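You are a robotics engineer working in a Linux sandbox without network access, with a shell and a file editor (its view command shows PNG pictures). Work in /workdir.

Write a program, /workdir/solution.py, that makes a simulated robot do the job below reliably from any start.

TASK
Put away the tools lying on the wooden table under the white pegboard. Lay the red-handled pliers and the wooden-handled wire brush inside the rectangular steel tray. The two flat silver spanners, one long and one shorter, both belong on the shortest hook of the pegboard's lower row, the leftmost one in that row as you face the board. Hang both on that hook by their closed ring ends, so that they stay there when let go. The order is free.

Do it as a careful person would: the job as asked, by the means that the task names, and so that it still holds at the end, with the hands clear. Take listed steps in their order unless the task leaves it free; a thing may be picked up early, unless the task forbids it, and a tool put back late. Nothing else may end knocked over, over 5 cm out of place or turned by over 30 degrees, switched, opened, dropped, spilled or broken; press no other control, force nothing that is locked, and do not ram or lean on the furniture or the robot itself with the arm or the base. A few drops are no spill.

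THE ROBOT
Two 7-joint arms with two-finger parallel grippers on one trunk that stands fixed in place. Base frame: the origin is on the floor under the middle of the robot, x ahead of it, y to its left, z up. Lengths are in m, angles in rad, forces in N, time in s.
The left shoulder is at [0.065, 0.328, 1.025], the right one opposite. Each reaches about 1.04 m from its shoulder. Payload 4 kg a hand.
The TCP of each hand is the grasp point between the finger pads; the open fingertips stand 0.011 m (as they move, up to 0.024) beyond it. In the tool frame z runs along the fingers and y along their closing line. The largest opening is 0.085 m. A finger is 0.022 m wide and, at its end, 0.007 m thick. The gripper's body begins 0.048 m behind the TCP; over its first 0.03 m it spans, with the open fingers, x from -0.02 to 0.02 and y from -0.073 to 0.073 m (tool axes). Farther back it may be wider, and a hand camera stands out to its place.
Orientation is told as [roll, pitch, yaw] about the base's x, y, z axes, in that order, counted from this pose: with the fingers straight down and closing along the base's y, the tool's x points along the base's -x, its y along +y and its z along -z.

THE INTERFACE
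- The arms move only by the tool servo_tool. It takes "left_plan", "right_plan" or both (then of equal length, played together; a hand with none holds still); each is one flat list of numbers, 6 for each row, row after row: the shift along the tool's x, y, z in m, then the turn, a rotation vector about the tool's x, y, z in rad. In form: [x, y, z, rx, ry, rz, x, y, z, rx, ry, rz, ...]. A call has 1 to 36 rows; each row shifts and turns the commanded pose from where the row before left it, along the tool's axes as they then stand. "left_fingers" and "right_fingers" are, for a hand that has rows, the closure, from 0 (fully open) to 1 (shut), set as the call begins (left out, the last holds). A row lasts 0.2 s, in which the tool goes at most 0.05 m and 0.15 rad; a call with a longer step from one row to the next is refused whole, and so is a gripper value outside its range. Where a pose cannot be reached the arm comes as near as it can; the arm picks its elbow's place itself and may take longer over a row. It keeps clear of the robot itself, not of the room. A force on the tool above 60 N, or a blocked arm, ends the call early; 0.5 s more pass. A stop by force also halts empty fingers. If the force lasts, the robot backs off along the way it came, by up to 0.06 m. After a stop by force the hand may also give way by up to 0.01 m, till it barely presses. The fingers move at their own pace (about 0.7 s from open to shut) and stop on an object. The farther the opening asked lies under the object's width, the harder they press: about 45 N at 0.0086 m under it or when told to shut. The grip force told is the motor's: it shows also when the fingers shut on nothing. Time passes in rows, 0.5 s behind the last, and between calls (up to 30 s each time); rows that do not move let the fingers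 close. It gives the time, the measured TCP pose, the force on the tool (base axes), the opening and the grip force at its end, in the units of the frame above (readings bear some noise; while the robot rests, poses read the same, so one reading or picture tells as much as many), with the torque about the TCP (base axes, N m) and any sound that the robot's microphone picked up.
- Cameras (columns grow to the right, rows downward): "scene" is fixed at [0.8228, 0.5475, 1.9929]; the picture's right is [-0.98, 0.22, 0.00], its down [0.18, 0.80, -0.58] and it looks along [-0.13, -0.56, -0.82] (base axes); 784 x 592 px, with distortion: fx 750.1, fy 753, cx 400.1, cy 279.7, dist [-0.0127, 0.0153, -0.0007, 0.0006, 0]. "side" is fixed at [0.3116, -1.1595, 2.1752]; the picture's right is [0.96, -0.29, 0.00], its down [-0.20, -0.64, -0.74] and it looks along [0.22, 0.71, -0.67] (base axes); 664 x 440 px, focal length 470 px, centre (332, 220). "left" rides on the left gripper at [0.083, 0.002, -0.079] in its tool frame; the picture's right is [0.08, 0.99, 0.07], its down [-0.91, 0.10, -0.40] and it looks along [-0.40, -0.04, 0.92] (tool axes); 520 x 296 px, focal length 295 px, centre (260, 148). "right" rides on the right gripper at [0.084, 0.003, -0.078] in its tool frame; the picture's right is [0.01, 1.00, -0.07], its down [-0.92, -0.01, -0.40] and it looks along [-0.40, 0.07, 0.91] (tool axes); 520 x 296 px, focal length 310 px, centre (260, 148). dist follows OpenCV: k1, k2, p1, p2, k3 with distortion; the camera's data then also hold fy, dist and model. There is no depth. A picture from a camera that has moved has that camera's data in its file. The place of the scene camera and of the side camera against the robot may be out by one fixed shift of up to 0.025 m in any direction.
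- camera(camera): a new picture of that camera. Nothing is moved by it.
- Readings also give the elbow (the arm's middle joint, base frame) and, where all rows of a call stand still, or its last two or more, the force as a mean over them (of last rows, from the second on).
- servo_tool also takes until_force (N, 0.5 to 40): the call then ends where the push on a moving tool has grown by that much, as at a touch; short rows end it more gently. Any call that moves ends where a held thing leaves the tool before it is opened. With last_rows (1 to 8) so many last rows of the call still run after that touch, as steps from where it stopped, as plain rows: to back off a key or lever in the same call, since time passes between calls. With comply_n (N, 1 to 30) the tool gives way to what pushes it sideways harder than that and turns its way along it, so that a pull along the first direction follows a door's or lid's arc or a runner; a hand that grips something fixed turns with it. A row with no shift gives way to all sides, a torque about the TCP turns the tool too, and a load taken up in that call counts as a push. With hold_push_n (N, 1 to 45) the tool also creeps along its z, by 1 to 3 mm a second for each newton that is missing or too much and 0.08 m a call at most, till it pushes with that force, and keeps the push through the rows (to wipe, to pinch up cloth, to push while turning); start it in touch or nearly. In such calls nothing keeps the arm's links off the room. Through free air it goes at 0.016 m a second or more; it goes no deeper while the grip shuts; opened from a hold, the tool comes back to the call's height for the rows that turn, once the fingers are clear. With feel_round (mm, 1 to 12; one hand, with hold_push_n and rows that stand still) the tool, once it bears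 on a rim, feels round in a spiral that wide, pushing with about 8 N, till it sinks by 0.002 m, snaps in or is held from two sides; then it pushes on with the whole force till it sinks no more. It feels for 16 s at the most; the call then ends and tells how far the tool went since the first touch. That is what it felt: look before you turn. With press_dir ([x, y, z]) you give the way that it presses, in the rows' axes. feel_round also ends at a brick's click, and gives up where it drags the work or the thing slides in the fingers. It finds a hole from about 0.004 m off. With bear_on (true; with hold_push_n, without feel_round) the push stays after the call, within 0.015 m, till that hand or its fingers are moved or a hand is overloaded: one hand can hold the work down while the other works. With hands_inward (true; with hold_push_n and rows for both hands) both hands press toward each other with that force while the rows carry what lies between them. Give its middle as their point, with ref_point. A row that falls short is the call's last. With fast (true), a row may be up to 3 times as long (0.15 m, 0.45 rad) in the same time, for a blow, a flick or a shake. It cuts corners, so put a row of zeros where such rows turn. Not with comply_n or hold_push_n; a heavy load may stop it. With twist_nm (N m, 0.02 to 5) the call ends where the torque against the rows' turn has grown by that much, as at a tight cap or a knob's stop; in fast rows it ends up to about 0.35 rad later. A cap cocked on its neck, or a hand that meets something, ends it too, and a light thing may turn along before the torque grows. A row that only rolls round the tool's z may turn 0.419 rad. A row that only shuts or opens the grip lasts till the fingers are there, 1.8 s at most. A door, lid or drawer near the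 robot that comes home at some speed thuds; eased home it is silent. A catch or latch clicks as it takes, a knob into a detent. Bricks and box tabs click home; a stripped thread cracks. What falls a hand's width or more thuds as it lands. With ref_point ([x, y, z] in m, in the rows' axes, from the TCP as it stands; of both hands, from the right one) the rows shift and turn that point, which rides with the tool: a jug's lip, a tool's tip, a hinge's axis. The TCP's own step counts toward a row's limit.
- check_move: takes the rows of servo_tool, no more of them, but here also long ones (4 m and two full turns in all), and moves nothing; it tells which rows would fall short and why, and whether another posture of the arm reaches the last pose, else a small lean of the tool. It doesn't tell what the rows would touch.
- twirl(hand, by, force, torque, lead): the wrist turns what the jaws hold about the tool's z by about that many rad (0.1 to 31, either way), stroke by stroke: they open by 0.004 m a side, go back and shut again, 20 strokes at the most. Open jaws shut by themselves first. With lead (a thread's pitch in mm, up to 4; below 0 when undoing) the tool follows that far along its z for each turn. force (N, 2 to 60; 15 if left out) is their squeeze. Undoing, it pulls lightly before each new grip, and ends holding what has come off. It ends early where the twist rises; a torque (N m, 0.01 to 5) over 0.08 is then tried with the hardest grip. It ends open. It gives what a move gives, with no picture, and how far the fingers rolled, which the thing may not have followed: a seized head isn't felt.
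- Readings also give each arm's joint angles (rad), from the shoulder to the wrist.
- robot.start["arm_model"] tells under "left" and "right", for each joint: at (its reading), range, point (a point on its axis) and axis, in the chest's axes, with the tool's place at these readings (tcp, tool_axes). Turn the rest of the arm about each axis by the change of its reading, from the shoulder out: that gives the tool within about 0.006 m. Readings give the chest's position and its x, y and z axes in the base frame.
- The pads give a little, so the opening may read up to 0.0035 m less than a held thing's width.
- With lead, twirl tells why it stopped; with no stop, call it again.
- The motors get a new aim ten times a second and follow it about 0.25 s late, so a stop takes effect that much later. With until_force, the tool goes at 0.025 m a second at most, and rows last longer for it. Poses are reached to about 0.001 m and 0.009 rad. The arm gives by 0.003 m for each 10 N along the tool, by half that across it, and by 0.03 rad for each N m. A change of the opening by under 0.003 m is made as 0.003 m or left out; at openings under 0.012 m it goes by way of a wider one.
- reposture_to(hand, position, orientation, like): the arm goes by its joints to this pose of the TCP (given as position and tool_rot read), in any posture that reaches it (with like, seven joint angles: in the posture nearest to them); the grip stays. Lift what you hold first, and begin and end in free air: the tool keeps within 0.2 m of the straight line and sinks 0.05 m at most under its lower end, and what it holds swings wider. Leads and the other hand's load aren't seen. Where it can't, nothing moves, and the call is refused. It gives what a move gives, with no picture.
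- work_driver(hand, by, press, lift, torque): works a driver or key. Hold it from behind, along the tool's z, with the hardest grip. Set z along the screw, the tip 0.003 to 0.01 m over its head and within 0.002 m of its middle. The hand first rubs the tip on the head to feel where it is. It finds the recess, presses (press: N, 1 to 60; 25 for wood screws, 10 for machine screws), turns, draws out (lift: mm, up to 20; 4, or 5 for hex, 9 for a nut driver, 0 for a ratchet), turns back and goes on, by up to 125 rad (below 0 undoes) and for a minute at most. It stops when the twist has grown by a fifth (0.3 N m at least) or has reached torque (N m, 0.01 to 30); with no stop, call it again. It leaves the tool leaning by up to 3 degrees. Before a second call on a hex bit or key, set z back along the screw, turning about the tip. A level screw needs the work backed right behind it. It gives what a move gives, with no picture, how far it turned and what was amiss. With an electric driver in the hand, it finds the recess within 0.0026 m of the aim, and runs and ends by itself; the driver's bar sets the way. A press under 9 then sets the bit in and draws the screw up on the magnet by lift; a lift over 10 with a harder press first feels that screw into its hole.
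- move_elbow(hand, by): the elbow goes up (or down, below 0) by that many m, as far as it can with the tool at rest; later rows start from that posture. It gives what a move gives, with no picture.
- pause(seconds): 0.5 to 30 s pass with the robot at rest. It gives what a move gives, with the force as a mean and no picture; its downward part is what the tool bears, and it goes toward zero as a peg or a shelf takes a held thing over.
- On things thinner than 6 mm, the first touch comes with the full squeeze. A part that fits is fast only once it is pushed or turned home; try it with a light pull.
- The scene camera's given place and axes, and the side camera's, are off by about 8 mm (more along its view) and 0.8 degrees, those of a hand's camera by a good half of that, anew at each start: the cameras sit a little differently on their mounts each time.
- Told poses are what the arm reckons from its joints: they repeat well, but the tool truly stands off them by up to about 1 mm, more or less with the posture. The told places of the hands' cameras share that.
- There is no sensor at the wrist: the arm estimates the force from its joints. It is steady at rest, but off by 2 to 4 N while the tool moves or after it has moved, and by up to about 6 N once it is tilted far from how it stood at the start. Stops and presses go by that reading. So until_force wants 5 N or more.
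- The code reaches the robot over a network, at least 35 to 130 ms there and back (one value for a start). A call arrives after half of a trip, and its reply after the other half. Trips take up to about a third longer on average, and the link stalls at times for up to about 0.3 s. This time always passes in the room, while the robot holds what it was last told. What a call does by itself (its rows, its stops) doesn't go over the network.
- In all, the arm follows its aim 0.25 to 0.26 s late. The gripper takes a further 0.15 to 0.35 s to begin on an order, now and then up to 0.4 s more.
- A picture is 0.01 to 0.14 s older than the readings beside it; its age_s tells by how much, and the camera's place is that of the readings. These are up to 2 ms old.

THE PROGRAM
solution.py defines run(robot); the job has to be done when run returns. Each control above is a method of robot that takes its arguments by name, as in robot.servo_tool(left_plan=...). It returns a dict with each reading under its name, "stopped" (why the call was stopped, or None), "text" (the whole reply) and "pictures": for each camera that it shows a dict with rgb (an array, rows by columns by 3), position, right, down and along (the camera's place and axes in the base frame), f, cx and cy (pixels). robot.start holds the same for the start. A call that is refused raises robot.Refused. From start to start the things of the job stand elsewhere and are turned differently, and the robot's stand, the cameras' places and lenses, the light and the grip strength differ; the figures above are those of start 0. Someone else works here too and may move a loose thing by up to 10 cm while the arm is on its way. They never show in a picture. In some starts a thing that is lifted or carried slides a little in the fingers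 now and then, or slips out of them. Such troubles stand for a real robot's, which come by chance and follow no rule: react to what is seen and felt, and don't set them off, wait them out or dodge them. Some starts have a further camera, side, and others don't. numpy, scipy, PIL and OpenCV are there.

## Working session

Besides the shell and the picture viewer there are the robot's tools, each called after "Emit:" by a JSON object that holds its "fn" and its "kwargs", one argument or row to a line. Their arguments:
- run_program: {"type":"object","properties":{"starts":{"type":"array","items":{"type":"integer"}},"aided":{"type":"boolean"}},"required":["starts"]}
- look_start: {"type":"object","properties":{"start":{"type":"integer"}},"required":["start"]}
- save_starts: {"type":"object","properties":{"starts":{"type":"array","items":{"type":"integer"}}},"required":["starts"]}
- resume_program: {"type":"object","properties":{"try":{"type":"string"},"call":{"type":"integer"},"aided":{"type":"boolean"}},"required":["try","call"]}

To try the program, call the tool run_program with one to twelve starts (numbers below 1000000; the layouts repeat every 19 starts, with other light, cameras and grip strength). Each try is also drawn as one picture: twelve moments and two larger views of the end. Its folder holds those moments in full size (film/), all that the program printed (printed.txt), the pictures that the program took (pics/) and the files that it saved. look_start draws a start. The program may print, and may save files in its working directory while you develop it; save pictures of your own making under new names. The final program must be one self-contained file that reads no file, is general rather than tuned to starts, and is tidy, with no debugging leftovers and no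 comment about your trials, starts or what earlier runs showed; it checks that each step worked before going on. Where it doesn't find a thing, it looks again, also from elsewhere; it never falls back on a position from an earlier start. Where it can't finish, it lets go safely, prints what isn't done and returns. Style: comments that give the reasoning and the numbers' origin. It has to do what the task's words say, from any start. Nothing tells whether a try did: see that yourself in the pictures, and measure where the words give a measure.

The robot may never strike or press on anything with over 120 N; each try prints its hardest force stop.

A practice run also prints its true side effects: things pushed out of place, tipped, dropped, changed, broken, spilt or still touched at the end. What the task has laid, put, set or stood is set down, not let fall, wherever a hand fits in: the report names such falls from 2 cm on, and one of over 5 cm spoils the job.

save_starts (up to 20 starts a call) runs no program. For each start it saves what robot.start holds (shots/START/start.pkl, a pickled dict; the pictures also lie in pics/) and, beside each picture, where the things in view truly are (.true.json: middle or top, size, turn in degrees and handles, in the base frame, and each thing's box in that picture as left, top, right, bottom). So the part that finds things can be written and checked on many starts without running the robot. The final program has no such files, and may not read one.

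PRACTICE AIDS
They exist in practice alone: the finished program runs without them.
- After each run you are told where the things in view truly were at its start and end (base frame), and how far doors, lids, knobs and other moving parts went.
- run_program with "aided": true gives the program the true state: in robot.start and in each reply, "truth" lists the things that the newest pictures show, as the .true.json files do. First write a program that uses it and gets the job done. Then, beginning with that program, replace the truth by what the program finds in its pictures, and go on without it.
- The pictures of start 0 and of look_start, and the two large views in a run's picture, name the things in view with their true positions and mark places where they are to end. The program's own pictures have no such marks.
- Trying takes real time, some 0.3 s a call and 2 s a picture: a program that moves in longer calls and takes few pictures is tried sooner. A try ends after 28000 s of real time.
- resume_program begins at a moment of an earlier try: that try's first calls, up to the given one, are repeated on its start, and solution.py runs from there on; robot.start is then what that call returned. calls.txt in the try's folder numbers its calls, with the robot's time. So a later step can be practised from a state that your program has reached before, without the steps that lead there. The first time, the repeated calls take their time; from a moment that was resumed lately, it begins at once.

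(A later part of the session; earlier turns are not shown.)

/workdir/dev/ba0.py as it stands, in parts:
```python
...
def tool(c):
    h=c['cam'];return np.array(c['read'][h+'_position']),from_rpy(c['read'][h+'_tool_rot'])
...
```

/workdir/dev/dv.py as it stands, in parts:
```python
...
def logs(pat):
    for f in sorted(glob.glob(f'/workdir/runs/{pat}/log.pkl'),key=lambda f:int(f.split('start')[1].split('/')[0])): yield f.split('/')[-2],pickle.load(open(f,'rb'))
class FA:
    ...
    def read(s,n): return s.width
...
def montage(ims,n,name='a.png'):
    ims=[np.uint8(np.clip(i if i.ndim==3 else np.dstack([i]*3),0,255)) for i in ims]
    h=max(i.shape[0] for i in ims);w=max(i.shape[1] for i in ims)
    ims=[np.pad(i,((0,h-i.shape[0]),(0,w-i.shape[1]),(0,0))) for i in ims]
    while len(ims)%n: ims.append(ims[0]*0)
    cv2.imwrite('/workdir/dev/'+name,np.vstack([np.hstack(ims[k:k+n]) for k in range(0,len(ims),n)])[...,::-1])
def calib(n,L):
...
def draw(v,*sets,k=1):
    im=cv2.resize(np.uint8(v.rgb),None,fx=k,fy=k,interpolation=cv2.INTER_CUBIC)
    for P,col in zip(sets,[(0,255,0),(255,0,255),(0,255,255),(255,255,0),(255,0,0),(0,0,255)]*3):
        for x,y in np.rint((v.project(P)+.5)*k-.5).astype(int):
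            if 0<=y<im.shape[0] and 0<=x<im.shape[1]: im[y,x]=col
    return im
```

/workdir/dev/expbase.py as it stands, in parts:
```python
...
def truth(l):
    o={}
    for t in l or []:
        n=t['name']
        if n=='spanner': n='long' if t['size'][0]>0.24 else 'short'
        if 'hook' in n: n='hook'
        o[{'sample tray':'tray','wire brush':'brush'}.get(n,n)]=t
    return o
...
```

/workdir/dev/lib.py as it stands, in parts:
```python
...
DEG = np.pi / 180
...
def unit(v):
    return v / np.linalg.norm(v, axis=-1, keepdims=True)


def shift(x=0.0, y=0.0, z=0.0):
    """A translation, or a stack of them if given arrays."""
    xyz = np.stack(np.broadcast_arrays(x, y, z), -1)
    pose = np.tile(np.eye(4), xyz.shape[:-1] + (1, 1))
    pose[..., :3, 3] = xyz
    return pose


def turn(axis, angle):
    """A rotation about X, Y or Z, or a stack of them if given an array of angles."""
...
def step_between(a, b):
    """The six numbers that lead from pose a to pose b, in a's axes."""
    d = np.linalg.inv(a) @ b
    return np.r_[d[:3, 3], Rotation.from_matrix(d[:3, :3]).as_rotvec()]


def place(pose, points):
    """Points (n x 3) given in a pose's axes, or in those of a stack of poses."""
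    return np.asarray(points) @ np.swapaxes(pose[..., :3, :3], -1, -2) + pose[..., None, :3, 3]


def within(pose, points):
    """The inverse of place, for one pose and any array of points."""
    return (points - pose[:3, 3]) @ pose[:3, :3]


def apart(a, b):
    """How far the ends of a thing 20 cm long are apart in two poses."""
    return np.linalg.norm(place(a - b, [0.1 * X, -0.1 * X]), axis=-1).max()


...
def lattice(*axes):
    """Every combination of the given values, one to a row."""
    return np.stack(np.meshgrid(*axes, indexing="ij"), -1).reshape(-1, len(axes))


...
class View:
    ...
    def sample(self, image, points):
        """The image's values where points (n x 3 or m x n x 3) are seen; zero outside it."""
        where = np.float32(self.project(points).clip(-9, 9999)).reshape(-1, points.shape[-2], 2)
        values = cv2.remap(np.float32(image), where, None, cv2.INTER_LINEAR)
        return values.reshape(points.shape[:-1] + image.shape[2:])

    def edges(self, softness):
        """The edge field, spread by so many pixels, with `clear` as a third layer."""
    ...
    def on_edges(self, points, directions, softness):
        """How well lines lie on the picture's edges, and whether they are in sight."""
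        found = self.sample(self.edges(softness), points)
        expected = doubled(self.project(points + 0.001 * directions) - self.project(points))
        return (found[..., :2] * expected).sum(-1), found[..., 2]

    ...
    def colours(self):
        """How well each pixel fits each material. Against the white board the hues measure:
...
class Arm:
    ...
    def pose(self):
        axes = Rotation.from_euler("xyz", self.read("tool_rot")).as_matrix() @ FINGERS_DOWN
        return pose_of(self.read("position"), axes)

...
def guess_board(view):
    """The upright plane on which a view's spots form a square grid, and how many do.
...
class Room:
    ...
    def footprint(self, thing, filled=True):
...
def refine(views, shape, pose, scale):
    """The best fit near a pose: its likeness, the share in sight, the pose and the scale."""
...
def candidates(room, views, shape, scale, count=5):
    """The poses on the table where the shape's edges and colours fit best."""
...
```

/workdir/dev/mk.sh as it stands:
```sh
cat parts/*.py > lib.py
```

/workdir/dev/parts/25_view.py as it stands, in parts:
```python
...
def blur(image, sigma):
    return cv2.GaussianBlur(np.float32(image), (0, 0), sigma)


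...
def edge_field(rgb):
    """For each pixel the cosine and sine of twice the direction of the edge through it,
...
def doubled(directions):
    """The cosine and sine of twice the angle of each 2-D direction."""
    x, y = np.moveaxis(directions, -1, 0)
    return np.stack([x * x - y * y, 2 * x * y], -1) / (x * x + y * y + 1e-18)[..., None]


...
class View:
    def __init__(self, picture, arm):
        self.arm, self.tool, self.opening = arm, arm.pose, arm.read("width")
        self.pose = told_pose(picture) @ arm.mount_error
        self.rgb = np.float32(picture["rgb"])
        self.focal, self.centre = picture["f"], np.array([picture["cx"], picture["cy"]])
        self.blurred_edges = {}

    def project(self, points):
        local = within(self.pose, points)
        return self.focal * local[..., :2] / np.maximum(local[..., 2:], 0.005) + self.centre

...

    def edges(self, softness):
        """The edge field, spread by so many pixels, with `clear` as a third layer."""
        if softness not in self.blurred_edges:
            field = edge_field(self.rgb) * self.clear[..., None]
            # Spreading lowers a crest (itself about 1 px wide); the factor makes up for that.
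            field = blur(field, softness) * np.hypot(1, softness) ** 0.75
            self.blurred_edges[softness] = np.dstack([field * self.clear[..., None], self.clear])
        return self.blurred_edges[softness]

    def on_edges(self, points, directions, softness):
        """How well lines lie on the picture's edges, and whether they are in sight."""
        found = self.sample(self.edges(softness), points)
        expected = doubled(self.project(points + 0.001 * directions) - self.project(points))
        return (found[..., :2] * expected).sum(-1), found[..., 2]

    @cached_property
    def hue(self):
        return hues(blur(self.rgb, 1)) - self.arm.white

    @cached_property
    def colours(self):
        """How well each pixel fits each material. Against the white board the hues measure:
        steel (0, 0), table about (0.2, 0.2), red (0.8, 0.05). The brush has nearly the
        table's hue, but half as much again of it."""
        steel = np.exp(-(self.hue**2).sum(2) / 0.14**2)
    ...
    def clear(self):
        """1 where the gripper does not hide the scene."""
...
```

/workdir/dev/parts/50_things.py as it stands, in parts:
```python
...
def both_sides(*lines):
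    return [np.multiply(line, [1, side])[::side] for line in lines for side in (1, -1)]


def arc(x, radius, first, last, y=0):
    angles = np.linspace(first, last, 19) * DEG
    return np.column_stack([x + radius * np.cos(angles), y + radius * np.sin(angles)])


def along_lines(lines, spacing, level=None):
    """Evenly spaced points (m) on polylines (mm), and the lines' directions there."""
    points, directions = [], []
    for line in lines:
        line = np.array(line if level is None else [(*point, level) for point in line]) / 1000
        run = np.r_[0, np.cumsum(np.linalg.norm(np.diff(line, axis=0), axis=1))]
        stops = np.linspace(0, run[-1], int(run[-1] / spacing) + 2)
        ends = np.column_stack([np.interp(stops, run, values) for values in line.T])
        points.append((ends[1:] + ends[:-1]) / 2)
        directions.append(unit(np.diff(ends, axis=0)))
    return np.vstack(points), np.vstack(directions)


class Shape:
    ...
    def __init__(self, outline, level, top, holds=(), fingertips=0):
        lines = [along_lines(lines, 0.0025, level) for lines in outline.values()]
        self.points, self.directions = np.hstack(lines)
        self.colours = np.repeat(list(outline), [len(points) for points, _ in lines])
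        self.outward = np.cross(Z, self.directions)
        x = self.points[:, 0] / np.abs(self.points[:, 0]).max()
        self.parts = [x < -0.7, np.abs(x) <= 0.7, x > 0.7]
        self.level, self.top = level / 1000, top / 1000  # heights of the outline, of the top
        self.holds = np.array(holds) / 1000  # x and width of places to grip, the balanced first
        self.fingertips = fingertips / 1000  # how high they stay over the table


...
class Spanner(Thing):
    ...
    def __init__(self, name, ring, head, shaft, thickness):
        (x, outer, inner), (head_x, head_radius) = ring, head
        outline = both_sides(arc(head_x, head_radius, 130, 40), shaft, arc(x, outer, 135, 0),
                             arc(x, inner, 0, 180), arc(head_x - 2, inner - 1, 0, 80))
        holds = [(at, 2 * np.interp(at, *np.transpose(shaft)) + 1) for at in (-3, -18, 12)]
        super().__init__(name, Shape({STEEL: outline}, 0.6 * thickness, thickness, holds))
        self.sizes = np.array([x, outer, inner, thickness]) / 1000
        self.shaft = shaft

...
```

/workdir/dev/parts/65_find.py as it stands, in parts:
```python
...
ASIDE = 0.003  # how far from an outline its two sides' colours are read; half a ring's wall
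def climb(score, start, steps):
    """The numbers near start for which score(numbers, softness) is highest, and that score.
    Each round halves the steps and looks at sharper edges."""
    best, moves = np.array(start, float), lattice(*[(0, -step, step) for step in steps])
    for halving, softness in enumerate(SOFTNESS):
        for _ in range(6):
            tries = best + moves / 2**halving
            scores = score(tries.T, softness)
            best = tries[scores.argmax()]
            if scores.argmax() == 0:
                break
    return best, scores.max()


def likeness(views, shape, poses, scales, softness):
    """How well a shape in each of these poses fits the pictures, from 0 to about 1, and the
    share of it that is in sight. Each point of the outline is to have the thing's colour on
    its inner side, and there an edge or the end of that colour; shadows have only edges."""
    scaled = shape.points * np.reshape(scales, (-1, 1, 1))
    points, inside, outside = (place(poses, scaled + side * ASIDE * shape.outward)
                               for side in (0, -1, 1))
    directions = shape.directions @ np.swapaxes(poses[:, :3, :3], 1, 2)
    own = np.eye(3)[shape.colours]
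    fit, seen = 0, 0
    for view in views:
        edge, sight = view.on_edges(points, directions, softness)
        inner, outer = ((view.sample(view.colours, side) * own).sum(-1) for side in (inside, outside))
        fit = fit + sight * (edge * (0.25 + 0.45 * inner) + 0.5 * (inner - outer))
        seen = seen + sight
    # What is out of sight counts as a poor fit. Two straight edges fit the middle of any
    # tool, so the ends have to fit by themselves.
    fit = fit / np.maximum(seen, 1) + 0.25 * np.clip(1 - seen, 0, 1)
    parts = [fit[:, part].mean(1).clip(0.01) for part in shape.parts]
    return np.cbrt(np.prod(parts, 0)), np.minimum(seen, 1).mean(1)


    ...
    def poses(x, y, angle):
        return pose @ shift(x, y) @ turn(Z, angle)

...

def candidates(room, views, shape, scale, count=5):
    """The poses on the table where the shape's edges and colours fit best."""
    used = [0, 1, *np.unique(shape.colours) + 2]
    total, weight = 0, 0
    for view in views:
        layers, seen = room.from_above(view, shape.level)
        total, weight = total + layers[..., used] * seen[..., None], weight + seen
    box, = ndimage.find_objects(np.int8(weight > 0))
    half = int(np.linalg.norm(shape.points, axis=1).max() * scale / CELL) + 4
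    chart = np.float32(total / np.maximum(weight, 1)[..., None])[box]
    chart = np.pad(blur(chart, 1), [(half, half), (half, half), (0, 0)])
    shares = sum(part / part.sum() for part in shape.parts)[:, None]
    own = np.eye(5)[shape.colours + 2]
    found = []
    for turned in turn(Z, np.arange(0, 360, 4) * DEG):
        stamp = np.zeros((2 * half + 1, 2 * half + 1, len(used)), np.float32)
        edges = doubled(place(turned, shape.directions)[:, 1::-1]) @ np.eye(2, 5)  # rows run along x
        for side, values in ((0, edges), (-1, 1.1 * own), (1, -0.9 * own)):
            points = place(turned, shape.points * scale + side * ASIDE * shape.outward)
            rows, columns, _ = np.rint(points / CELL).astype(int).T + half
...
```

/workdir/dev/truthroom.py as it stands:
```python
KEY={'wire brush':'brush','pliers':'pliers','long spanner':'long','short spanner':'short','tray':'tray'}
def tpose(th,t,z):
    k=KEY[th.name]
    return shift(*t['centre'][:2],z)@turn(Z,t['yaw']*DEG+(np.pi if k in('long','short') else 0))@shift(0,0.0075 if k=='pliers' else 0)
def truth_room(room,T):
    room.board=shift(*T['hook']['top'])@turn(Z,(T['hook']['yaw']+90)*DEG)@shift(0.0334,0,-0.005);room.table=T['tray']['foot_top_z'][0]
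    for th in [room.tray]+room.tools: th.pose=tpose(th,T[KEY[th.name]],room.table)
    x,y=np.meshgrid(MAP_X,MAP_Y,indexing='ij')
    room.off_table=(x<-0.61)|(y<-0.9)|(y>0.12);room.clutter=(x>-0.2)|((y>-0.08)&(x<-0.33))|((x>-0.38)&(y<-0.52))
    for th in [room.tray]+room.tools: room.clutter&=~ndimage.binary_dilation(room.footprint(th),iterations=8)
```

View /workdir/dev/a.png

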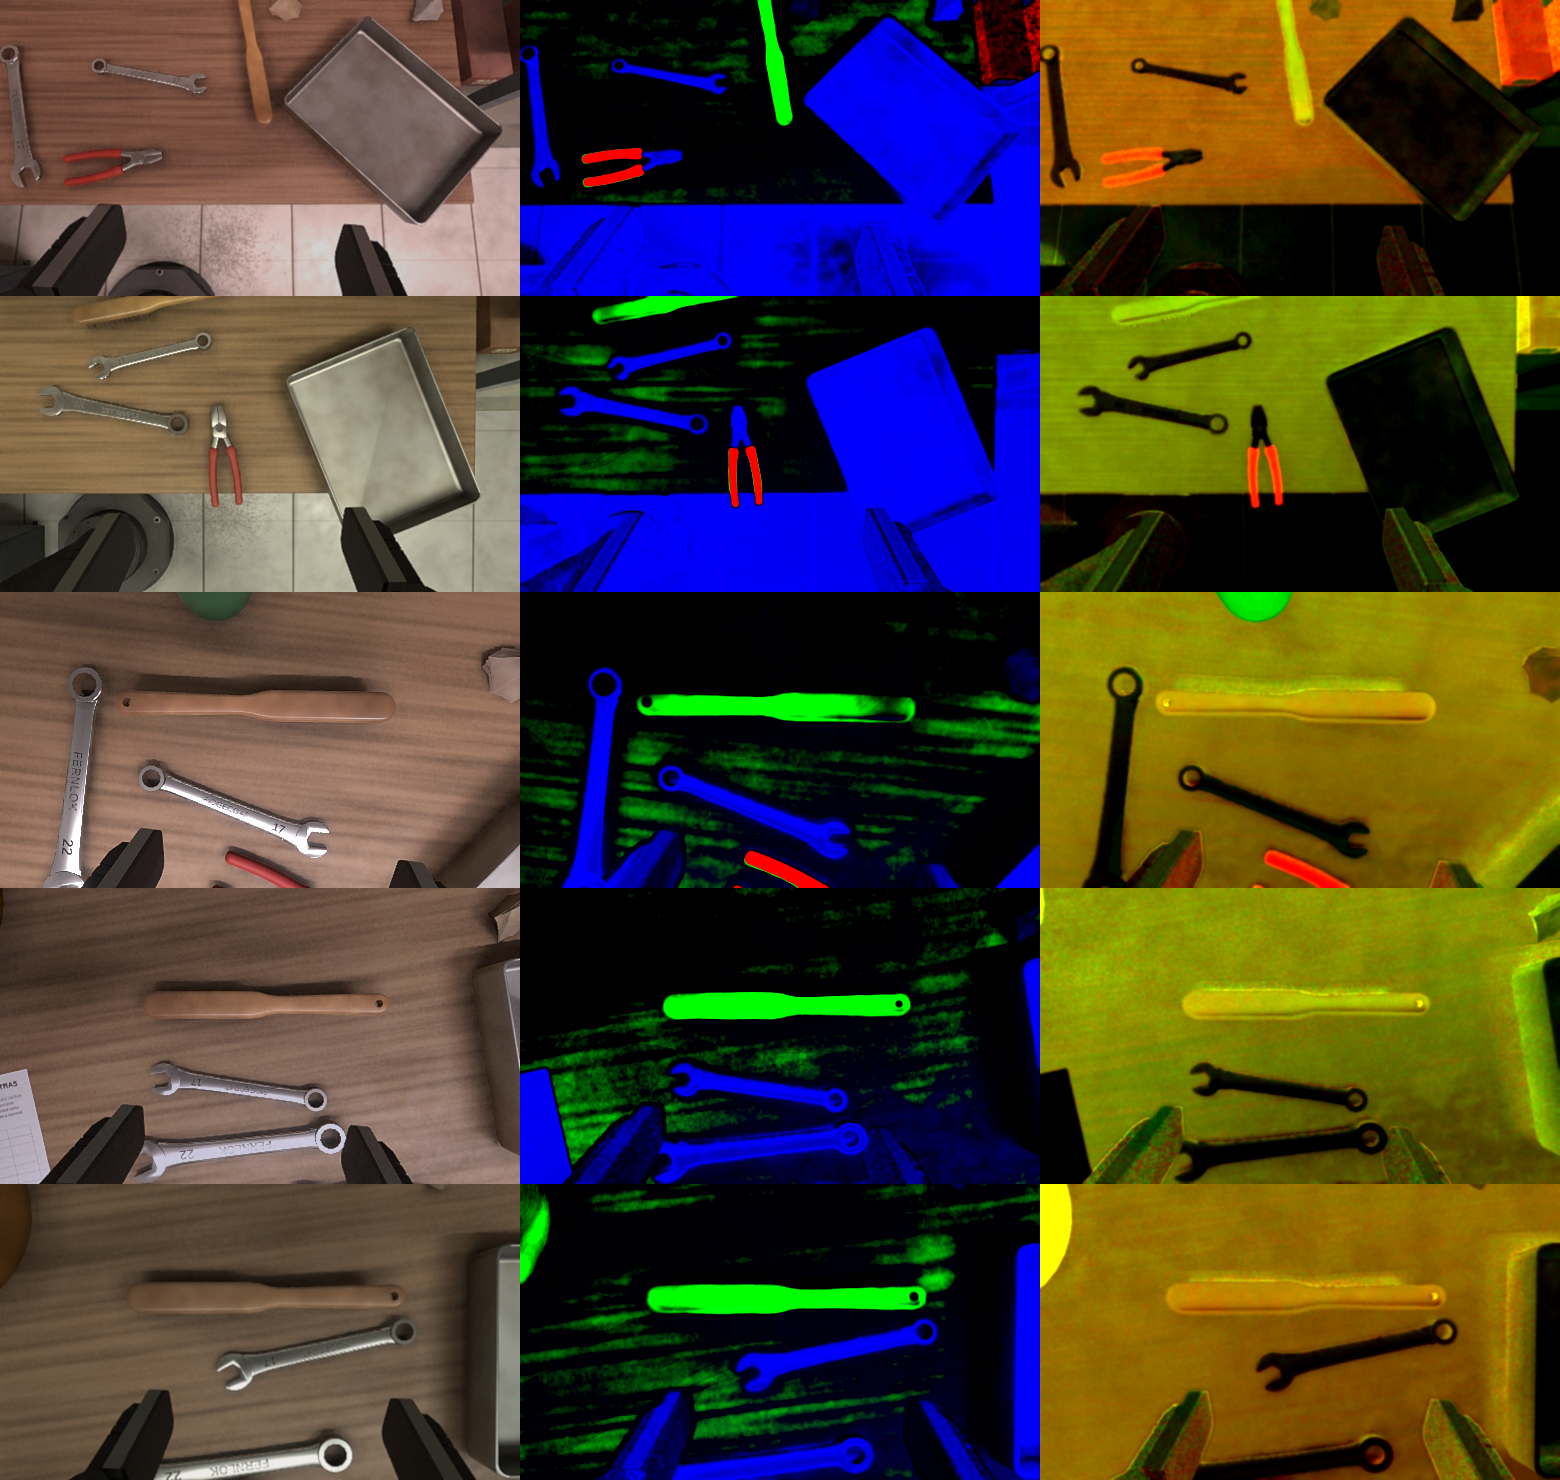

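```bash
cd /workdir/dev; cat > t13.py <<'E'
from dv import *
import collections
R=collections.defaultdict(list);t0=time.time();cnt=0
for n,L in [*logs('020_*'),*logs('014_*')]:
    o,vs=calib(n,L);room=Room();truth_room(room,L[0]['T'])
    for v in vs:
        if not (v.tag in('brush','pliers','long','short','tray','lost') or 'hover' in v.tag or 'closed' in v.tag): continue
        T=v.c.get('all',v.truth);ths=[th for th in [room.tray]+room.tools if KEY[th.name] in T]
        for th in ths: th.pose=tpose(th,T[KEY[th.name]],room.table)
        for th in ths:
            k=KEY[th.name]
            if T[k]['centre'][2]>room.table+0.03: continue
            if ' ' in v.tag and not v.tag.startswith(k): continue
            r=refine([v],th.shape,th.pose@shift(.003,-.003)@turn(Z,.02),1.0);d=step_between(th.pose,r[2])
            if r[1]>0.8 or ' ' in v.tag: R[k,v.tag.split(' ')[-1] if ' ' in v.tag else 'close'].append([r[0],r[1],d[0]*1e3,d[1]*1e3,d[5]/DEG,r[3]])
            if ' ' in v.tag: continue
            cnt+=1
            for p in candidates(room,[v],th.shape,1.0):
                r=refine([v],th.shape,p,1.0);old=th.pose;th.pose=r[2];f=room.footprint(th);th.pose=old
                if r[1]>0.8 and all((f&room.footprint(u)).sum()<0.4*f.sum() for u in ths if u is not room.tray or u is th): R[k,'false'].append([r[0],r[1],0,0,0,0])
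for k in sorted(R):
    a=np.array(R[k]);print(k,len(a),'min',a.min(0),'med',np.median(a,0),'max',a.max(0))
print((time.time()-t0)/cnt)
E
python t13.py
```

```text
('brush', 'close') 38 min [ 0.25  0.9  -4.09 -1.63 -0.86  0.97] med [ 0.78  1.   -1.44  0.46  0.    1.01] max [0.95 1.   6.64 2.88 3.15 1.02]
('brush', 'closed') 16 min [  0.3    0.15 -14.05  -2.52  -3.15   0.98] med [ 0.34  0.31  0.96 -0.2   0.43  0.99] max [ 0.46  0.73 13.42  6.22  1.58  1.01]
('brush', 'false') 191 min [0.04 0.81 0.   0.   0.   0.  ] med [0.1 1.  0.  0.  0.  0. ] max [0.28 1.   0.   0.   0.   0.  ]
('brush', 'hover') 16 min [  0.42   0.39 -11.81  -1.56  -1.29   0.97] med [ 0.53  0.72 -2.05 -0.35  0.21  0.99] max [0.79 0.93 5.93 1.14 0.86 1.02]
('long', 'close') 20 min [ 0.48  0.91 -2.6  -1.82 -0.57  1.  ] med [ 0.72  1.   -0.42  0.07  0.07  1.01] max [0.81 1.   0.69 1.9  0.72 1.02]
('long', 'closed') 14 min [ 0.32  0.29 -6.31 -4.46 -1.58  0.99] med [ 0.43  0.49  4.53  1.02 -0.72  1.  ] max [0.45 0.54 5.95 2.78 0.86 1.  ]
('long', 'false') 204 min [0.06 0.81 0.   0.   0.   0.  ] med [0.2 1.  0.  0.  0.  0. ] max [0.33 1.   0.   0.   0.   0.  ]
('long', 'hover') 14 min [ 0.46  0.6  -2.31 -0.49 -1.29  0.99] med [ 0.5   0.66  2.42  1.   -0.64  1.  ] max [0.54 0.76 3.7  2.97 0.   1.01]
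('pliers', 'close') 22 min [ 0.47  0.99 -1.81 -3.8  -2.72  1.  ] med [ 0.87  1.    0.6   0.18 -0.07  1.01] max [0.95 1.   2.65 3.23 2.01 1.03]
('pliers', 'closed') 11 min [ 0.44  0.4  -1.78 -1.35 -0.86  0.99] med [0.49 0.56 2.16 0.3  0.43 1.  ] max [0.78 0.92 9.68 2.99 2.15 1.02]
('pliers', 'false') 191 min [0.04 0.83 0.   0.   0.   0.  ] med [0.14 1.   0.   0.   0.   0.  ] max [0.37 1.   0.   0.   0.   0.  ]
('pliers', 'hover') 11 min [ 0.51  0.54  0.69 -1.78 -0.57  0.98] med [ 0.66  0.87  1.94  0.01 -0.14  1.01] max [0.91 1.   5.44 1.04 0.57 1.04]
('short', 'close') 43 min [ 0.51  0.81 -1.86 -1.82 -1.29  0.99] med [ 0.7   1.   -0.54  0.18 -0.14  1.  ] max [0.84 1.   1.21 2.65 0.72 1.02]
('short', 'closed') 17 min [ 0.33  0.33 -5.08 -2.02 -2.15  0.99] med [ 0.43  0.48  2.89  0.5  -0.72  1.  ] max [0.46 0.57 3.7  2.75 1.29 1.01]
('short', 'false') 218 min [0.07 0.87 0.   0.   0.   0.  ] med [0.23 1.   0.   0.   0.   0.  ] max [0.39 1.   0.   0.   0.   0.  ]
('short', 'hover') 17 min [ 0.48  0.61 -1.58 -0.83 -1.43  0.99] med [ 0.51  0.73  1.4   0.98 -0.86  1.  ] max [0.7  0.96 3.43 2.48 0.29 1.  ]
('tray', 'close') 30 min [ 0.54  0.84 -2.81 -3.85 -0.57  0.99] med [0.62 0.93 0.06 0.05 0.   1.  ] max [0.73 1.   2.14 2.48 0.57 1.02]
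('tray', 'false') 27 min [0.06 0.8  0.   0.   0.   0.  ] med [0.13 0.85 0.   0.   0.   0.  ] max [0.29 0.93 0.   0.   0.   0.  ]
1.013193498577988
```

```bash
cd /workdir/dev; python - <<'E'
s=open('parts/65_find.py').read()
a=s.index('def likeness');b=s.index('def candidates')
s=s[:a]+'''class Match:
    """The best fit of a shape near a pose. Its likeness runs from 0 to about 1; `seen` is
    the share in sight of whichever of its parts is hidden most."""

    def __init__(self, views, shape, pose, scale):
        sights = np.array([view.sample(view.clear, place(pose, shape.points * scale))
                           for view in views])
        weights = sights / np.maximum(sights.sum(0), 1)
        self.shape = shape
        self.views = [(view, weight) for view, weight in zip(views, weights) if weight.any()]
        self.shares = shape.parts @ weights.sum(0) + 1e-6
        self.seen = self.shares.min()

        def score(numbers, softness):
            x, y, angle, size = numbers
            fit = self.fit(pose @ shift(x, y) @ turn(Z, angle), size, softness)
            return fit - 25 * (size - scale) ** 2

        # The size shows only when both ends do.
        (x, y, angle, self.scale), _ = climb(score, [0, 0, 0, scale],
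                                             [0.002, 0.002, 0.02, 0.016 * (self.seen > 0.6)])
        self.pose = pose @ shift(x, y) @ turn(Z, angle)
        self.likeness, = self.fit(self.pose[None], self.scale, 1.5)

    def fit(self, poses, scales, softness):
        """Each point of the outline is to have the thing's colour on its inner side, and an
        edge or the end of that colour; shadows have only edges. Two straight edges fit the
        middle of any tool, so the ends have to fit by themselves."""
        shape = self.shape
        scaled = shape.points * np.reshape(scales, (-1, 1, 1))
        points, *sides = (place(poses, scaled + side * ASIDE * shape.outward) for side in (0, -1, 1))
        directions = shape.directions @ np.swapaxes(poses[:, :3, :3], 1, 2)
        own = np.s_[:, np.arange(len(shape.colours)), shape.colours]
        fit = np.zeros(points.shape[:2])
        for view, weight in self.views:
            edge, _ = view.on_edges(points, directions, softness)
            inner, outer = (view.sample(view.colours, side)[own] for side in sides)
            fit += weight * (edge * (0.25 + 0.45 * inner) + 0.5 * (inner - outer))
        parts = np.maximum(fit @ shape.parts.T / self.shares, 0.01)
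        return np.exp(np.log(parts) @ self.shares / self.shares.sum())


'''+s[b:]
s=s.replace("lattice(*[(0, -step, step) for step in steps])","lattice(*[(0, -step, step) if step else [0] for step in steps])")
s=s.replace("shares = sum(part / part.sum() for part in shape.parts)[:, None]","shares = shape.parts.sum(0)[:, None]")
open('parts/65_find.py','w').write(s)
s=open('parts/50_things.py').read()
s=s.replace('''        self.parts = [x < -0.7, np.abs(x) <= 0.7, x > 0.7]
''','''        parts = np.array([x < -0.7, np.abs(x) <= 0.7, x > 0.7])
        self.parts = parts / parts.sum(1, keepdims=True)  # to average over each end and the middle
''')
open('parts/50_things.py','w').write(s)
open('dv.py','a').write('''
def refine(*a):
    m=Match(*a);return m.likeness,m.seen,m.pose,m.scale
''')
s=open('t13.py').read().replace("r[1]>0.8","r[1]>0.6").replace("            if ' ' in v.tag: continue","            if r[0]<0.45 and (r[1]>0.6 or 'hover' in v.tag): print(n,v.tag,k,r[0]);ims.append(draw(v,place(r[2],th.outline)));ims.append(v.colours[...,::-1]*255)\n            if ' ' in v.tag: continue").replace("cnt=0","cnt=0;ims=[]")+"montage(ims[:12],4)\n"
open('t13.py','w').write(s)
E
sh mk.sh; python t13.py
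```

```text
020_start53 tray brush 0.2546688835159541
('brush', 'close') 37 min [ 0.25  0.75 -4.09 -1.63 -0.86  0.97] med [ 0.79  1.   -1.54  0.66  0.    1.01] max [0.95 1.   6.64 2.88 3.15 1.02]
('brush', 'closed') 16 min [ 0.33  0.   -4.58 -2.3  -1.    1.  ] med [ 0.74  0.    1.1  -0.5   0.21  1.  ] max [0.91 0.37 4.2  2.45 1.58 1.  ]
('brush', 'false') 186 min [0.04 0.68 0.   0.   0.   0.  ] med [0.1 1.  0.  0.  0.  0. ] max [0.23 1.   0.   0.   0.   0.  ]
('brush', 'hover') 16 min [ 0.55  0.   -5.53 -1.67 -1.29  1.  ] med [ 0.74  0.    0.56 -0.32 -0.    1.  ] max [0.93 0.4  7.68 1.43 0.72 1.  ]
('long', 'close') 19 min [ 0.63  0.7  -2.6  -1.82 -0.57  1.  ] med [ 0.73  1.   -0.32  0.18  0.    1.01] max [0.81 1.   0.69 1.9  0.72 1.02]
('long', 'closed') 14 min [ 0.65  0.    1.45 -4.7  -1.15  1.  ] med [ 0.69  0.    4.53 -0.2  -0.43  1.  ] max [0.74 0.   6.45 2.78 1.15 1.  ]
('long', 'false') 203 min [0.06 0.6  0.   0.   0.   0.  ] med [0.2 1.  0.  0.  0.  0. ] max [0.35 1.   0.   0.   0.   0.  ]
('long', 'hover') 14 min [ 0.71  0.   -0.82 -0.48 -1.29  1.  ] med [ 0.8   0.    2.41  1.01 -0.72  1.  ] max [0.85 0.   4.2  2.98 0.14 1.  ]
('pliers', 'close') 21 min [ 0.47  0.86 -1.81 -3.8  -2.72  1.  ] med [ 0.88  1.    0.48  0.15 -0.    1.01] max [0.95 1.   2.44 3.23 2.01 1.03]
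('pliers', 'closed') 11 min [ 0.65  0.   -1.53 -1.34 -0.86  1.  ] med [0.74 0.   2.64 0.17 0.29 1.  ] max [ 0.9   0.88 11.69  2.74  2.29  1.01]
('pliers', 'false') 188 min [0.06 0.82 0.   0.   0.   0.  ] med [0.14 1.   0.   0.   0.   0.  ] max [0.37 1.   0.   0.   0.   0.  ]
('pliers', 'hover') 11 min [ 0.82  0.    0.41 -1.76 -0.43  1.  ] med [ 0.89  0.06  1.92 -0.02  0.    1.  ] max [0.94 1.   5.68 1.7  1.   1.03]
('short', 'close') 42 min [ 0.53  0.62 -1.86 -1.82 -0.86  0.99] med [ 0.71  1.   -0.56  0.18 -0.    1.  ] max [0.84 1.   1.21 2.65 0.72 1.02]
('short', 'closed') 17 min [ 0.6   0.   -2.59 -2.   -2.15  1.  ] med [ 0.67  0.    2.97 -0.3   0.    1.  ] max [0.73 0.   4.72 2.75 1.15 1.  ]
('short', 'false') 218 min [0.07 0.72 0.   0.   0.   0.  ] med [0.23 1.   0.   0.   0.   0.  ] max [0.38 1.   0.   0.   0.   0.  ]
('short', 'hover') 17 min [ 0.65  0.   -1.58 -0.58 -1.29  0.99] med [ 0.75  0.    0.93  0.98 -0.86  1.  ] max [0.85 0.61 2.94 2.48 0.29 1.  ]
('tray', 'close') 30 min [ 0.56  0.7  -2.81 -3.85 -0.43  0.99] med [ 0.63  0.85  0.45 -0.07  0.    1.  ] max [0.79 1.   2.14 2.48 0.57 1.02]
('tray', 'false') 47 min [0.04 0.66 0.   0.   0.   0.  ] med [0.09 0.77 0.   0.   0.   0.  ] max [0.18 1.   0.   0.   0.   0.  ]
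0.935695042735652
```

View /workdir/dev/a.png

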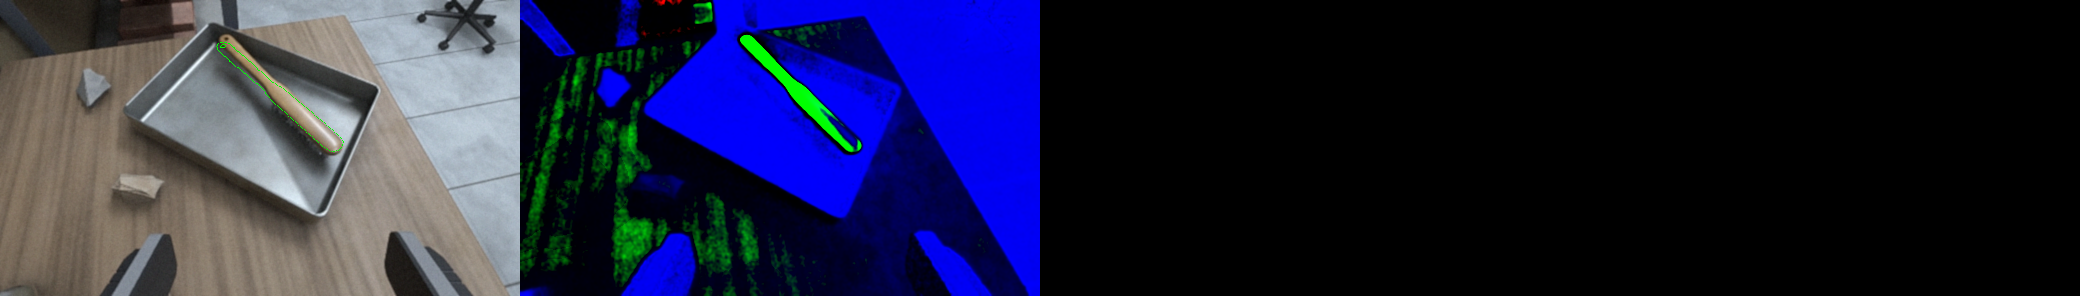

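```bash
cd /workdir/dev; python - <<'E'
s=open('parts/50_things.py').read()
s=s.replace("np.multiply(line, [1, side])[::side] for line in lines for side in (1, -1)]","[(x, side * y, *z) for x, y, *z in line][::side] for line in lines for side in (1, -1)]")
s=s.replace("line = np.array(line if level is None else [(*point, level) for point in line]) / 1000","line = np.array([(*point, level)[:3] for point in line]) / 1000")
s=s.replace('''        outline = both_sides(arc(head_x, head_radius, 130, 40), shaft, arc(x, outer, 135, 0),
                             arc(x, inner, 0, 180), arc(head_x - 2, inner - 1, 0, 80))
''','''        rims = [[(*point, 0.9 * thickness) for point in rim]
                for rim in (arc(x, outer, 135, 0), arc(x, inner, 0, 180))]
        outline = both_sides(arc(head_x, head_radius, 130, 40), arc(head_x - 2, inner - 1, 0, 80),
                             shaft, *rims)
''')
open('parts/50_things.py','w').write(s)
E
cat > parts/67_hook.py <<'E'
# --------------------------------------------------------------------------------------
# The hook: a plate with two short prongs whose tips turn up. In mm, in its own axes, as
# triangulated from close pictures.
# --------------------------------------------------------------------------------------

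PLATE = along_lines(both_sides([(-2, 0, -4), (-2, 18, -4), (-2, 18, 23.6), (-2, 0, 23.6)]), 0.003)
PRONGS = along_lines(both_sides([(-6, 11, 0), (-49.4, 11, 2.5), (-58, 11, 20.5)]), 0.002)
WIRE_RADIUS = 0.0021


def hook_likeness(views, poses, softness):
    fits = []
    for view in views:
        (plate, along_plate), (wire, along_wire) = (
            (place(poses, points), directions @ poses[0, :3, :3].T)
            for points, directions in (PLATE, PRONGS))
        aside = WIRE_RADIUS * unit(np.cross(wire - view.pose[:3, 3], along_wire))
        fits.append([view.on_edges(points, directions, softness).mean(1) for points, directions in
                     ((plate, along_plate), (wire + aside, along_wire), (wire - aside, along_wire))])
    return np.mean(fits, (0, 1))


def fit_hook(views, board, sideways, upwards):
    """The best places for the hook among these offsets on the board, each with its likeness."""
    poses = board @ shift(0, *lattice(sideways, upwards).T)
    scores = np.concatenate([hook_likeness(views, some, 1.5)
                             for some in np.array_split(poses, len(sideways))])
    found = []
    while len(found) < 3 and scores.max() > 0:
        pose = poses[scores.argmax()]
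        scores[np.linalg.norm(poses[:, :3, 3] - pose[:3, 3], axis=1) < 0.05] = 0
        best, likeness = climb(lambda xyz, softness: hook_likeness(views, pose @ shift(*xyz), min(softness, 1.5)),
                               np.zeros(3), [0.002] * 3)
        found.append((likeness, pose @ shift(*best)))
    return found


E
python - <<'E'
s=open('parts/25_view.py').read()
a=s.index('    def edges(self');b=s.index('    @cached_property\n    def hue')
s=s[:a]+'''    def on_edges(self, points, directions, softness):
        """How well lines lie on the picture's edges, when these are spread by so many pixels."""
        if softness not in self.edges:
            # Spreading lowers a crest (itself about 1 px wide); the factor makes up for that.
            field = blur(edge_field(self.rgb) * self.clear[..., None], softness)
            self.edges[softness] = field * np.hypot(1, softness) ** 0.75
        expected = doubled(self.project(points + 0.001 * directions) - self.project(points))
        return (self.sample(self.edges[softness], points) * expected).sum(-1)

'''+s[b:]
s=s.replace("self.blurred_edges = {}","self.edges = {}")
open('parts/25_view.py','w').write(s)
s=open('parts/65_find.py').read().replace("edge, _ = view.on_edges","edge = view.on_edges");open('parts/65_find.py','w').write(s)
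E
sh mk.sh
cat > t14.py <<'E'
from dv import *
ims=[]
for n,L in [*logs('020_*'),*logs('014_*')]:
    o,vs=calib(n,L);room=Room();truth_room(room,L[0]['T']);hv=[v for v in vs if v.tag=='hook'];P=o[hv[0].cam][1]
    B=P@shift(0,*within(P,room.board[:3,3])[1:]);t=time.time()
    out=[n,[int(guess_board(v)[0]) for v in vs if v.tag=='ahead']]
    for v in [v for v in vs if v.tag=='board' and v.cam==hv[0].cam][:3]:
        F=fit_hook([v],B,np.arange(-.12,.1,.003),np.arange(-.25,.25,.003))
        out.append(' '.join('%.2f%s'%(s,'*' if apart(p,B)<.012 else '') for s,p in F)+' |')
    (s,H),*r=fit_hook(hv,B@shift(0,.004,.005),np.arange(-.03,.031,.002),np.arange(-.03,.031,.002))
    print(*out,'%.2f'%s,step_between(room.board,H)[:3]*1e3,'x%.1f'%(within(P,H[:3,3])[0]*1e3),round(time.time()-t,1))
    for v in hv:
        x,y=np.int32(v.project(place(H,[[-.025,0,.008]]))[0]*3);ims.append(draw(v,place(H,PLATE[0]),place(H,PRONGS[0]),k=3)[max(0,y-110):y+110,max(0,x-150):x+150])
montage(ims[:16],4)
E
python t14.py
```

```text
020_start40 [10, 135, 143] 0.27* 0.15 0.15 | 0.34* 0.17 0.11 | 0.29* 0.20 0.13 | 0.35 [ 1.66 -0.26 -1.75] x0.0 1.3
020_start41 [198, 105, 0] 0.28* 0.20 0.10 | 0.35* 0.18 0.13 | 0.24* 0.18 0.14 | 0.33 [ 0.77 -2.51 -0.75] x-0.3 1.3
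020_start42 [49, 168, 31] 0.33* 0.17 0.17 | 0.34* 0.22 0.16 | 0.25 0.21 0.14 | 0.36 [-0.22 -0.25  0.75] x0.0 1.2
020_start43 [52, 191, 51] 0.31* 0.16 0.15 | 0.29* 0.14 0.12 | 0.20 0.22* 0.11 | 0.32 [-0.44 -0.25  0.5 ] x0.0 1.2
020_start47 [176, 138, 0] 0.26* 0.14 0.15 | 0.35* 0.14 0.10 | 0.21 0.20* 0.07 | 0.33 [-0.17 -1.    0.5 ] x0.0 1.2
020_start48 [60, 169, 36] 0.33* 0.17 0.14 | 0.32* 0.17 0.18 | 0.21 0.23* 0.13 | 0.36 [-0.4  -1.5   0.75] x-0.2 1.2
020_start51 [188, 98, 0] 0.30* 0.14 0.15 | 0.23 0.17 0.12 | 0.26* 0.22 0.11 | 0.36 [-0.49 -1.    1.5 ] x-0.0 1.1
020_start53 [64, 157, 39] 0.36* 0.19 0.19 | 0.33* 0.25 0.16 | 0.25 0.21* 0.13 | 0.37 [0.33 0.75 0.75] x-0.0 1.2
014_start1 [56, 170, 13] 0.34* 0.12 0.11 | 0.27* 0.17 0.14 | 0.25* 0.18 0.11 | 0.36 [ 0.09 -0.25  1.  ] x0.0 1.2
014_start11 [98, 0, 0] 0.23 0.25* 0.17 | 0.29* 0.16 0.09 | 0.21 0.20* 0.12 | 0.41 [ 1.11 -0.5   3.25] x-0.5 1.0
```

View /workdir/dev/a.png

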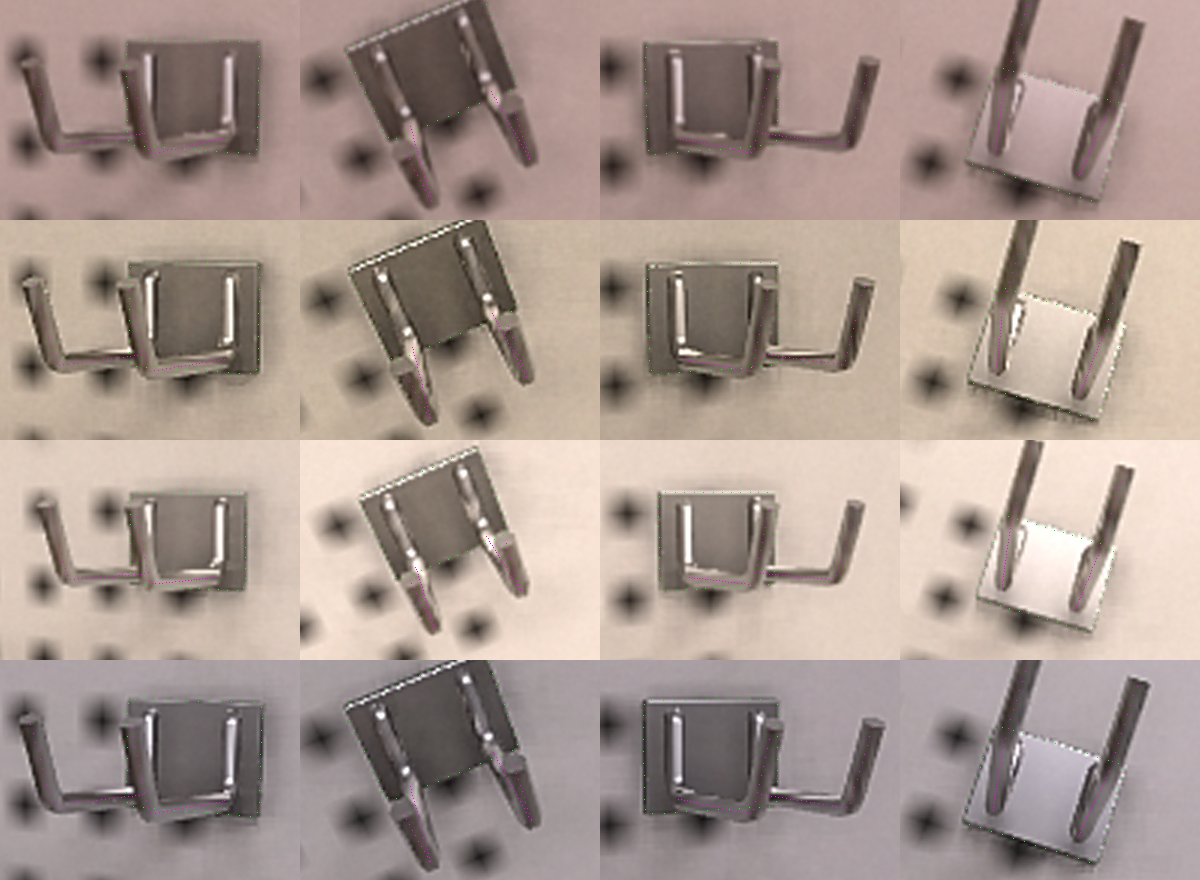

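```bash
cd /workdir/dev; cat >> parts/67_hook.py <<'E'
def ring_in_hand(view, spanner, held):
    """Where a spanner is in the tool's axes, near where it was, and how well its ring fits.
    Between the pads it can slide and pivot; sideways it seems to stand off by what is left of
    the camera's error, and so does the hook."""
    x, outer, inner, thickness = spanner.sizes * 1000
    # The ring's upper face, and of its lower one the far side of the hole.
    rims = along_lines(both_sides(arc(x, outer, 0, 180), arc(x, inner, 0, 180),
                                  [(*point, 0) for point in arc(x, inner, 0, 50)]), 0.002, thickness)
    shaft = along_lines(both_sides(spanner.shaft[3:]), 0.003, thickness / 2)

    def fits(poses, softness):
        poses = view.tool @ poses
        return [view.on_edges(place(poses, points * spanner.scale),
                              directions @ np.swapaxes(poses[:, :3, :3], 1, 2), softness).mean(1)
                for points, directions in (rims, shaft)]

    def score(poses, softness):
        return np.dot([0.75, 0.25], fits(poses, softness))

    pivot, along, up = lattice(np.arange(-30, 30) * DEG, np.arange(-18, 19, 1.5) / 1000, [-0.004, 0]).T
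    poses = held @ turn(Y, pivot) @ shift(along, 0, up)
    rough = poses[score(poses, 3).argmax()] @ spanner.ring

    def moved(x, y, z, pivot, askew):
        return rough @ shift(x, y, z) @ turn(Y, pivot) @ turn(Z, askew) @ np.linalg.inv(spanner.ring)

    best, _ = climb(lambda numbers, softness: score(moved(*numbers), softness),
                    np.zeros(5), [0.0015, 0.001, 0.0015, 0.02, 0.01])
    return moved(*best), fits(moved(*best)[None], 1.5)[0][0]


E
sh mk.sh
cat > t15.py <<'E'
from dv import *
ims=[]
for n,L in [*logs('020_*'),*logs('014_*')]:
    o,vs=calib(n,L);room=Room();truth_room(room,L[0]['T'])
    for th in room.spanners:
      out=[n,th.name[:4]];k=KEY[th.name]
      for v in vs:
        if 'held' in v.c and v.tag.startswith(k):
            t0=time.time();h,s=ring_in_hand(v,th,v.c['held']);t=v.truth[k];F=v.tool@v.c['held']
            F=F@turn(Y,np.arcsin(F[2,0])-t['tilt']*DEG);F[:3,3]=t['centre'];R=F@shift(th.sizes[0])
            d=step_between(R,v.tool@h@th.ring);e=step_between(v.c['held']@th.ring,h@th.ring)
            out.append('%s %.2f T(%.1f %.1f %.1f) H(%.1f %.1f %.1f %.0f)'%(v.tag.split()[1],s,*d[:3]*1e3,*e[:3]*1e3,e[4]/DEG))
            x,outer,inner,tk=th.sizes*1e3;P=along_lines(both_sides(arc(x,outer,0,180),arc(x,inner,0,180),[(*p,0) for p in arc(x,inner,0,50)],[(*p,tk/2) for p in th.shaft]),.0005,tk)[0]
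            x,y=np.int32(v.project((v.tool@h@th.ring)[:3,3])*3)
            if v.tag.split()[1]!='on': ims.append(draw(v,place(v.tool@h,P),k=3)[max(0,y-120):y+160,max(0,x-125):x+125])
      print(*out)
print(time.time()-t0)
montage(ims[:24],6)
E
python t15.py
```

```text
020_start40 long pre 0.44 T(-0.1 -1.2 -5.2) H(-0.0 0.5 -4.9 -6) entry 0.39 T(1.2 0.1 -6.2) H(2.3 0.6 -5.5 -6) on 0.31 T(-0.2 0.2 -2.9) H(0.9 1.5 -3.0 -5)
020_start40 shor pre 0.40 T(2.5 -1.0 -7.8) H(1.9 -1.0 -6.8 -6) entry 0.35 T(-1.8 -1.6 -4.4) H(-3.0 -1.6 -3.6 -2) on 0.30 T(2.4 -0.7 -7.0) H(1.9 -0.8 -6.2 -4)
020_start41 long pre 0.37 T(0.7 -3.2 -5.0) H(1.1 -3.3 3.7 -12) entry 0.25 T(8.9 -2.8 -10.1) H(9.9 -3.3 -0.6 -2) on 0.11 T(-25.0 -1.5 -44.6) H(-19.7 -3.1 -36.5 16)
020_start41 shor pre 0.38 T(1.8 -2.5 -6.3) H(1.6 -1.2 -5.1 -5) entry 0.25 T(11.6 -1.8 -13.1) H(11.4 -1.2 -11.9 9) on 0.29 T(1.6 -0.7 -4.4) H(-0.2 -0.2 -4.0 -4)
020_start42 long pre 0.43 T(-1.1 0.3 -0.6) H(-1.1 0.9 -1.0 -3) entry 0.38 T(-0.5 1.0 -1.6) H(-0.8 1.4 -0.6 -4) on 0.31 T(1.3 1.0 -3.7) H(0.8 0.8 -2.2 -3)
020_start42 shor pre 0.39 T(2.9 0.1 -4.4) H(2.3 -0.3 -3.8 -5) entry 0.32 T(1.7 0.4 -3.9) H(1.7 -0.4 -3.2 -2) on 0.15 T(14.8 0.1 -33.0) H(15.3 -0.5 -31.0 20)
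020_start43 long pre 0.41 T(-0.3 -1.2 -1.3) H(-0.3 -1.4 -1.4 -5) entry 0.36 T(-1.9 -0.8 -1.0) H(-1.5 -1.9 -0.1 -4) on 0.31 T(1.6 -0.7 -3.1) H(1.6 -1.5 -2.7 -3)
020_start43 shor pre 0.37 T(0.7 -0.9 -1.7) H(0.3 -1.4 -1.4 -5) entry 0.30 T(0.2 -0.7 -2.7) H(1.0 -1.0 -1.1 -6) on 0.28 T(2.0 -1.2 -4.0) H(2.4 -1.6 -3.2 -4)
020_start47 long pre 0.39 T(0.8 -1.6 -1.4) H(0.7 -0.8 -2.4 -5) entry 0.33 T(2.3 -0.9 -5.1) H(2.2 -0.6 -4.0 -5) on 0.28 T(1.4 -0.0 -2.5) H(2.0 -0.9 -2.7 -4)
020_start47 shor pre 0.36 T(0.1 -1.4 -3.1) H(1.1 -1.5 -2.5 -5) entry 0.27 T(-0.3 -1.3 -2.3) H(0.4 -2.0 -1.4 -7) on 0.27 T(4.3 -1.3 -5.6) H(4.4 -2.1 -5.7 -5)
020_start48 long pre 0.42 T(-0.2 -1.4 -2.6) H(0.6 0.3 -0.6 -4) entry 0.39 T(-0.7 -1.5 -1.8) H(0.6 -0.1 0.4 -4) on 0.30 T(5.0 -0.5 -4.5) H(5.6 0.4 -4.3 -5)
020_start48 shor pre 0.38 T(-0.0 -1.7 -3.0) H(2.2 -1.5 -1.6 -6) entry 0.29 T(0.9 -1.9 -3.6) H(3.0 -1.1 -1.7 -7) on 0.16 T(12.4 -2.3 -25.8) H(14.2 -2.2 -23.8 14)
020_start51 long pre 0.43 T(0.8 -0.4 -1.1) H(0.1 1.0 -3.0 -5) entry 0.37 T(1.8 0.2 -2.5) H(2.2 1.5 -5.0 -5) on 0.29 T(2.0 0.0 -1.0) H(1.2 1.4 -2.4 -4)
020_start51 shor pre 0.40 T(1.1 0.1 -3.6) H(1.0 1.5 -3.2 -6) entry 0.33 T(-0.8 -0.3 -0.2) H(-0.6 1.0 -1.4 -3) on 0.29 T(5.1 -0.3 -6.1) H(3.8 0.8 -4.9 -5)
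020_start53 long pre 0.48 T(-2.6 0.7 -1.1) H(-2.3 1.0 -0.7 -3) entry 0.44 T(-1.4 0.8 -0.5) H(-1.2 0.8 -0.1 -3) on 0.35 T(1.1 1.2 -1.0) H(0.0 0.8 -0.8 -4)
020_start53 shor pre 0.46 T(2.6 0.0 -6.5) H(2.6 1.2 -4.9 -6) entry 0.39 T(-0.8 0.2 -2.5) H(-0.3 1.0 -1.9 -2) on 0.19 T(16.6 -1.0 -35.2) H(15.7 -0.9 -33.9 19)
014_start1 long pre 0.42 T(1.1 -1.0 -3.1) H(0.7 -1.1 -2.6 -6) entry 0.38 T(2.0 -1.0 -3.5) H(1.9 -1.2 -3.9 -6) on 0.28 T(1.3 -0.7 -1.9) H(1.0 -1.4 -2.0 -4)
014_start1 shor pre 0.41 T(0.3 0.8 -3.1) H(-2.0 0.9 -0.4 -9) entry 0.30 T(1.1 0.7 -3.9) H(-1.2 1.0 -0.9 -10) on 0.27 T(3.2 0.5 -5.3) H(0.2 0.9 -2.8 -7)
014_start11 long pre 0.31 T(-0.8 1.1 2.6) H(-8.5 0.3 18.8 -21) entry 0.22 T(0.7 1.6 -1.3) H(-4.6 0.4 16.5 -20) on 0.30 T(2.8 0.8 0.3) H(-5.8 -0.7 20.7 -20)
014_start11 shor pre 0.38 T(3.5 -1.8 -2.5) H(-2.1 -1.0 -2.4 -7) entry 0.31 T(3.8 -1.3 -4.2) H(-1.0 -0.8 -4.5 -4) on 0.29 T(6.7 -2.1 -3.7) H(0.3 -1.2 -3.9 -7)
0.14972519874572754
```

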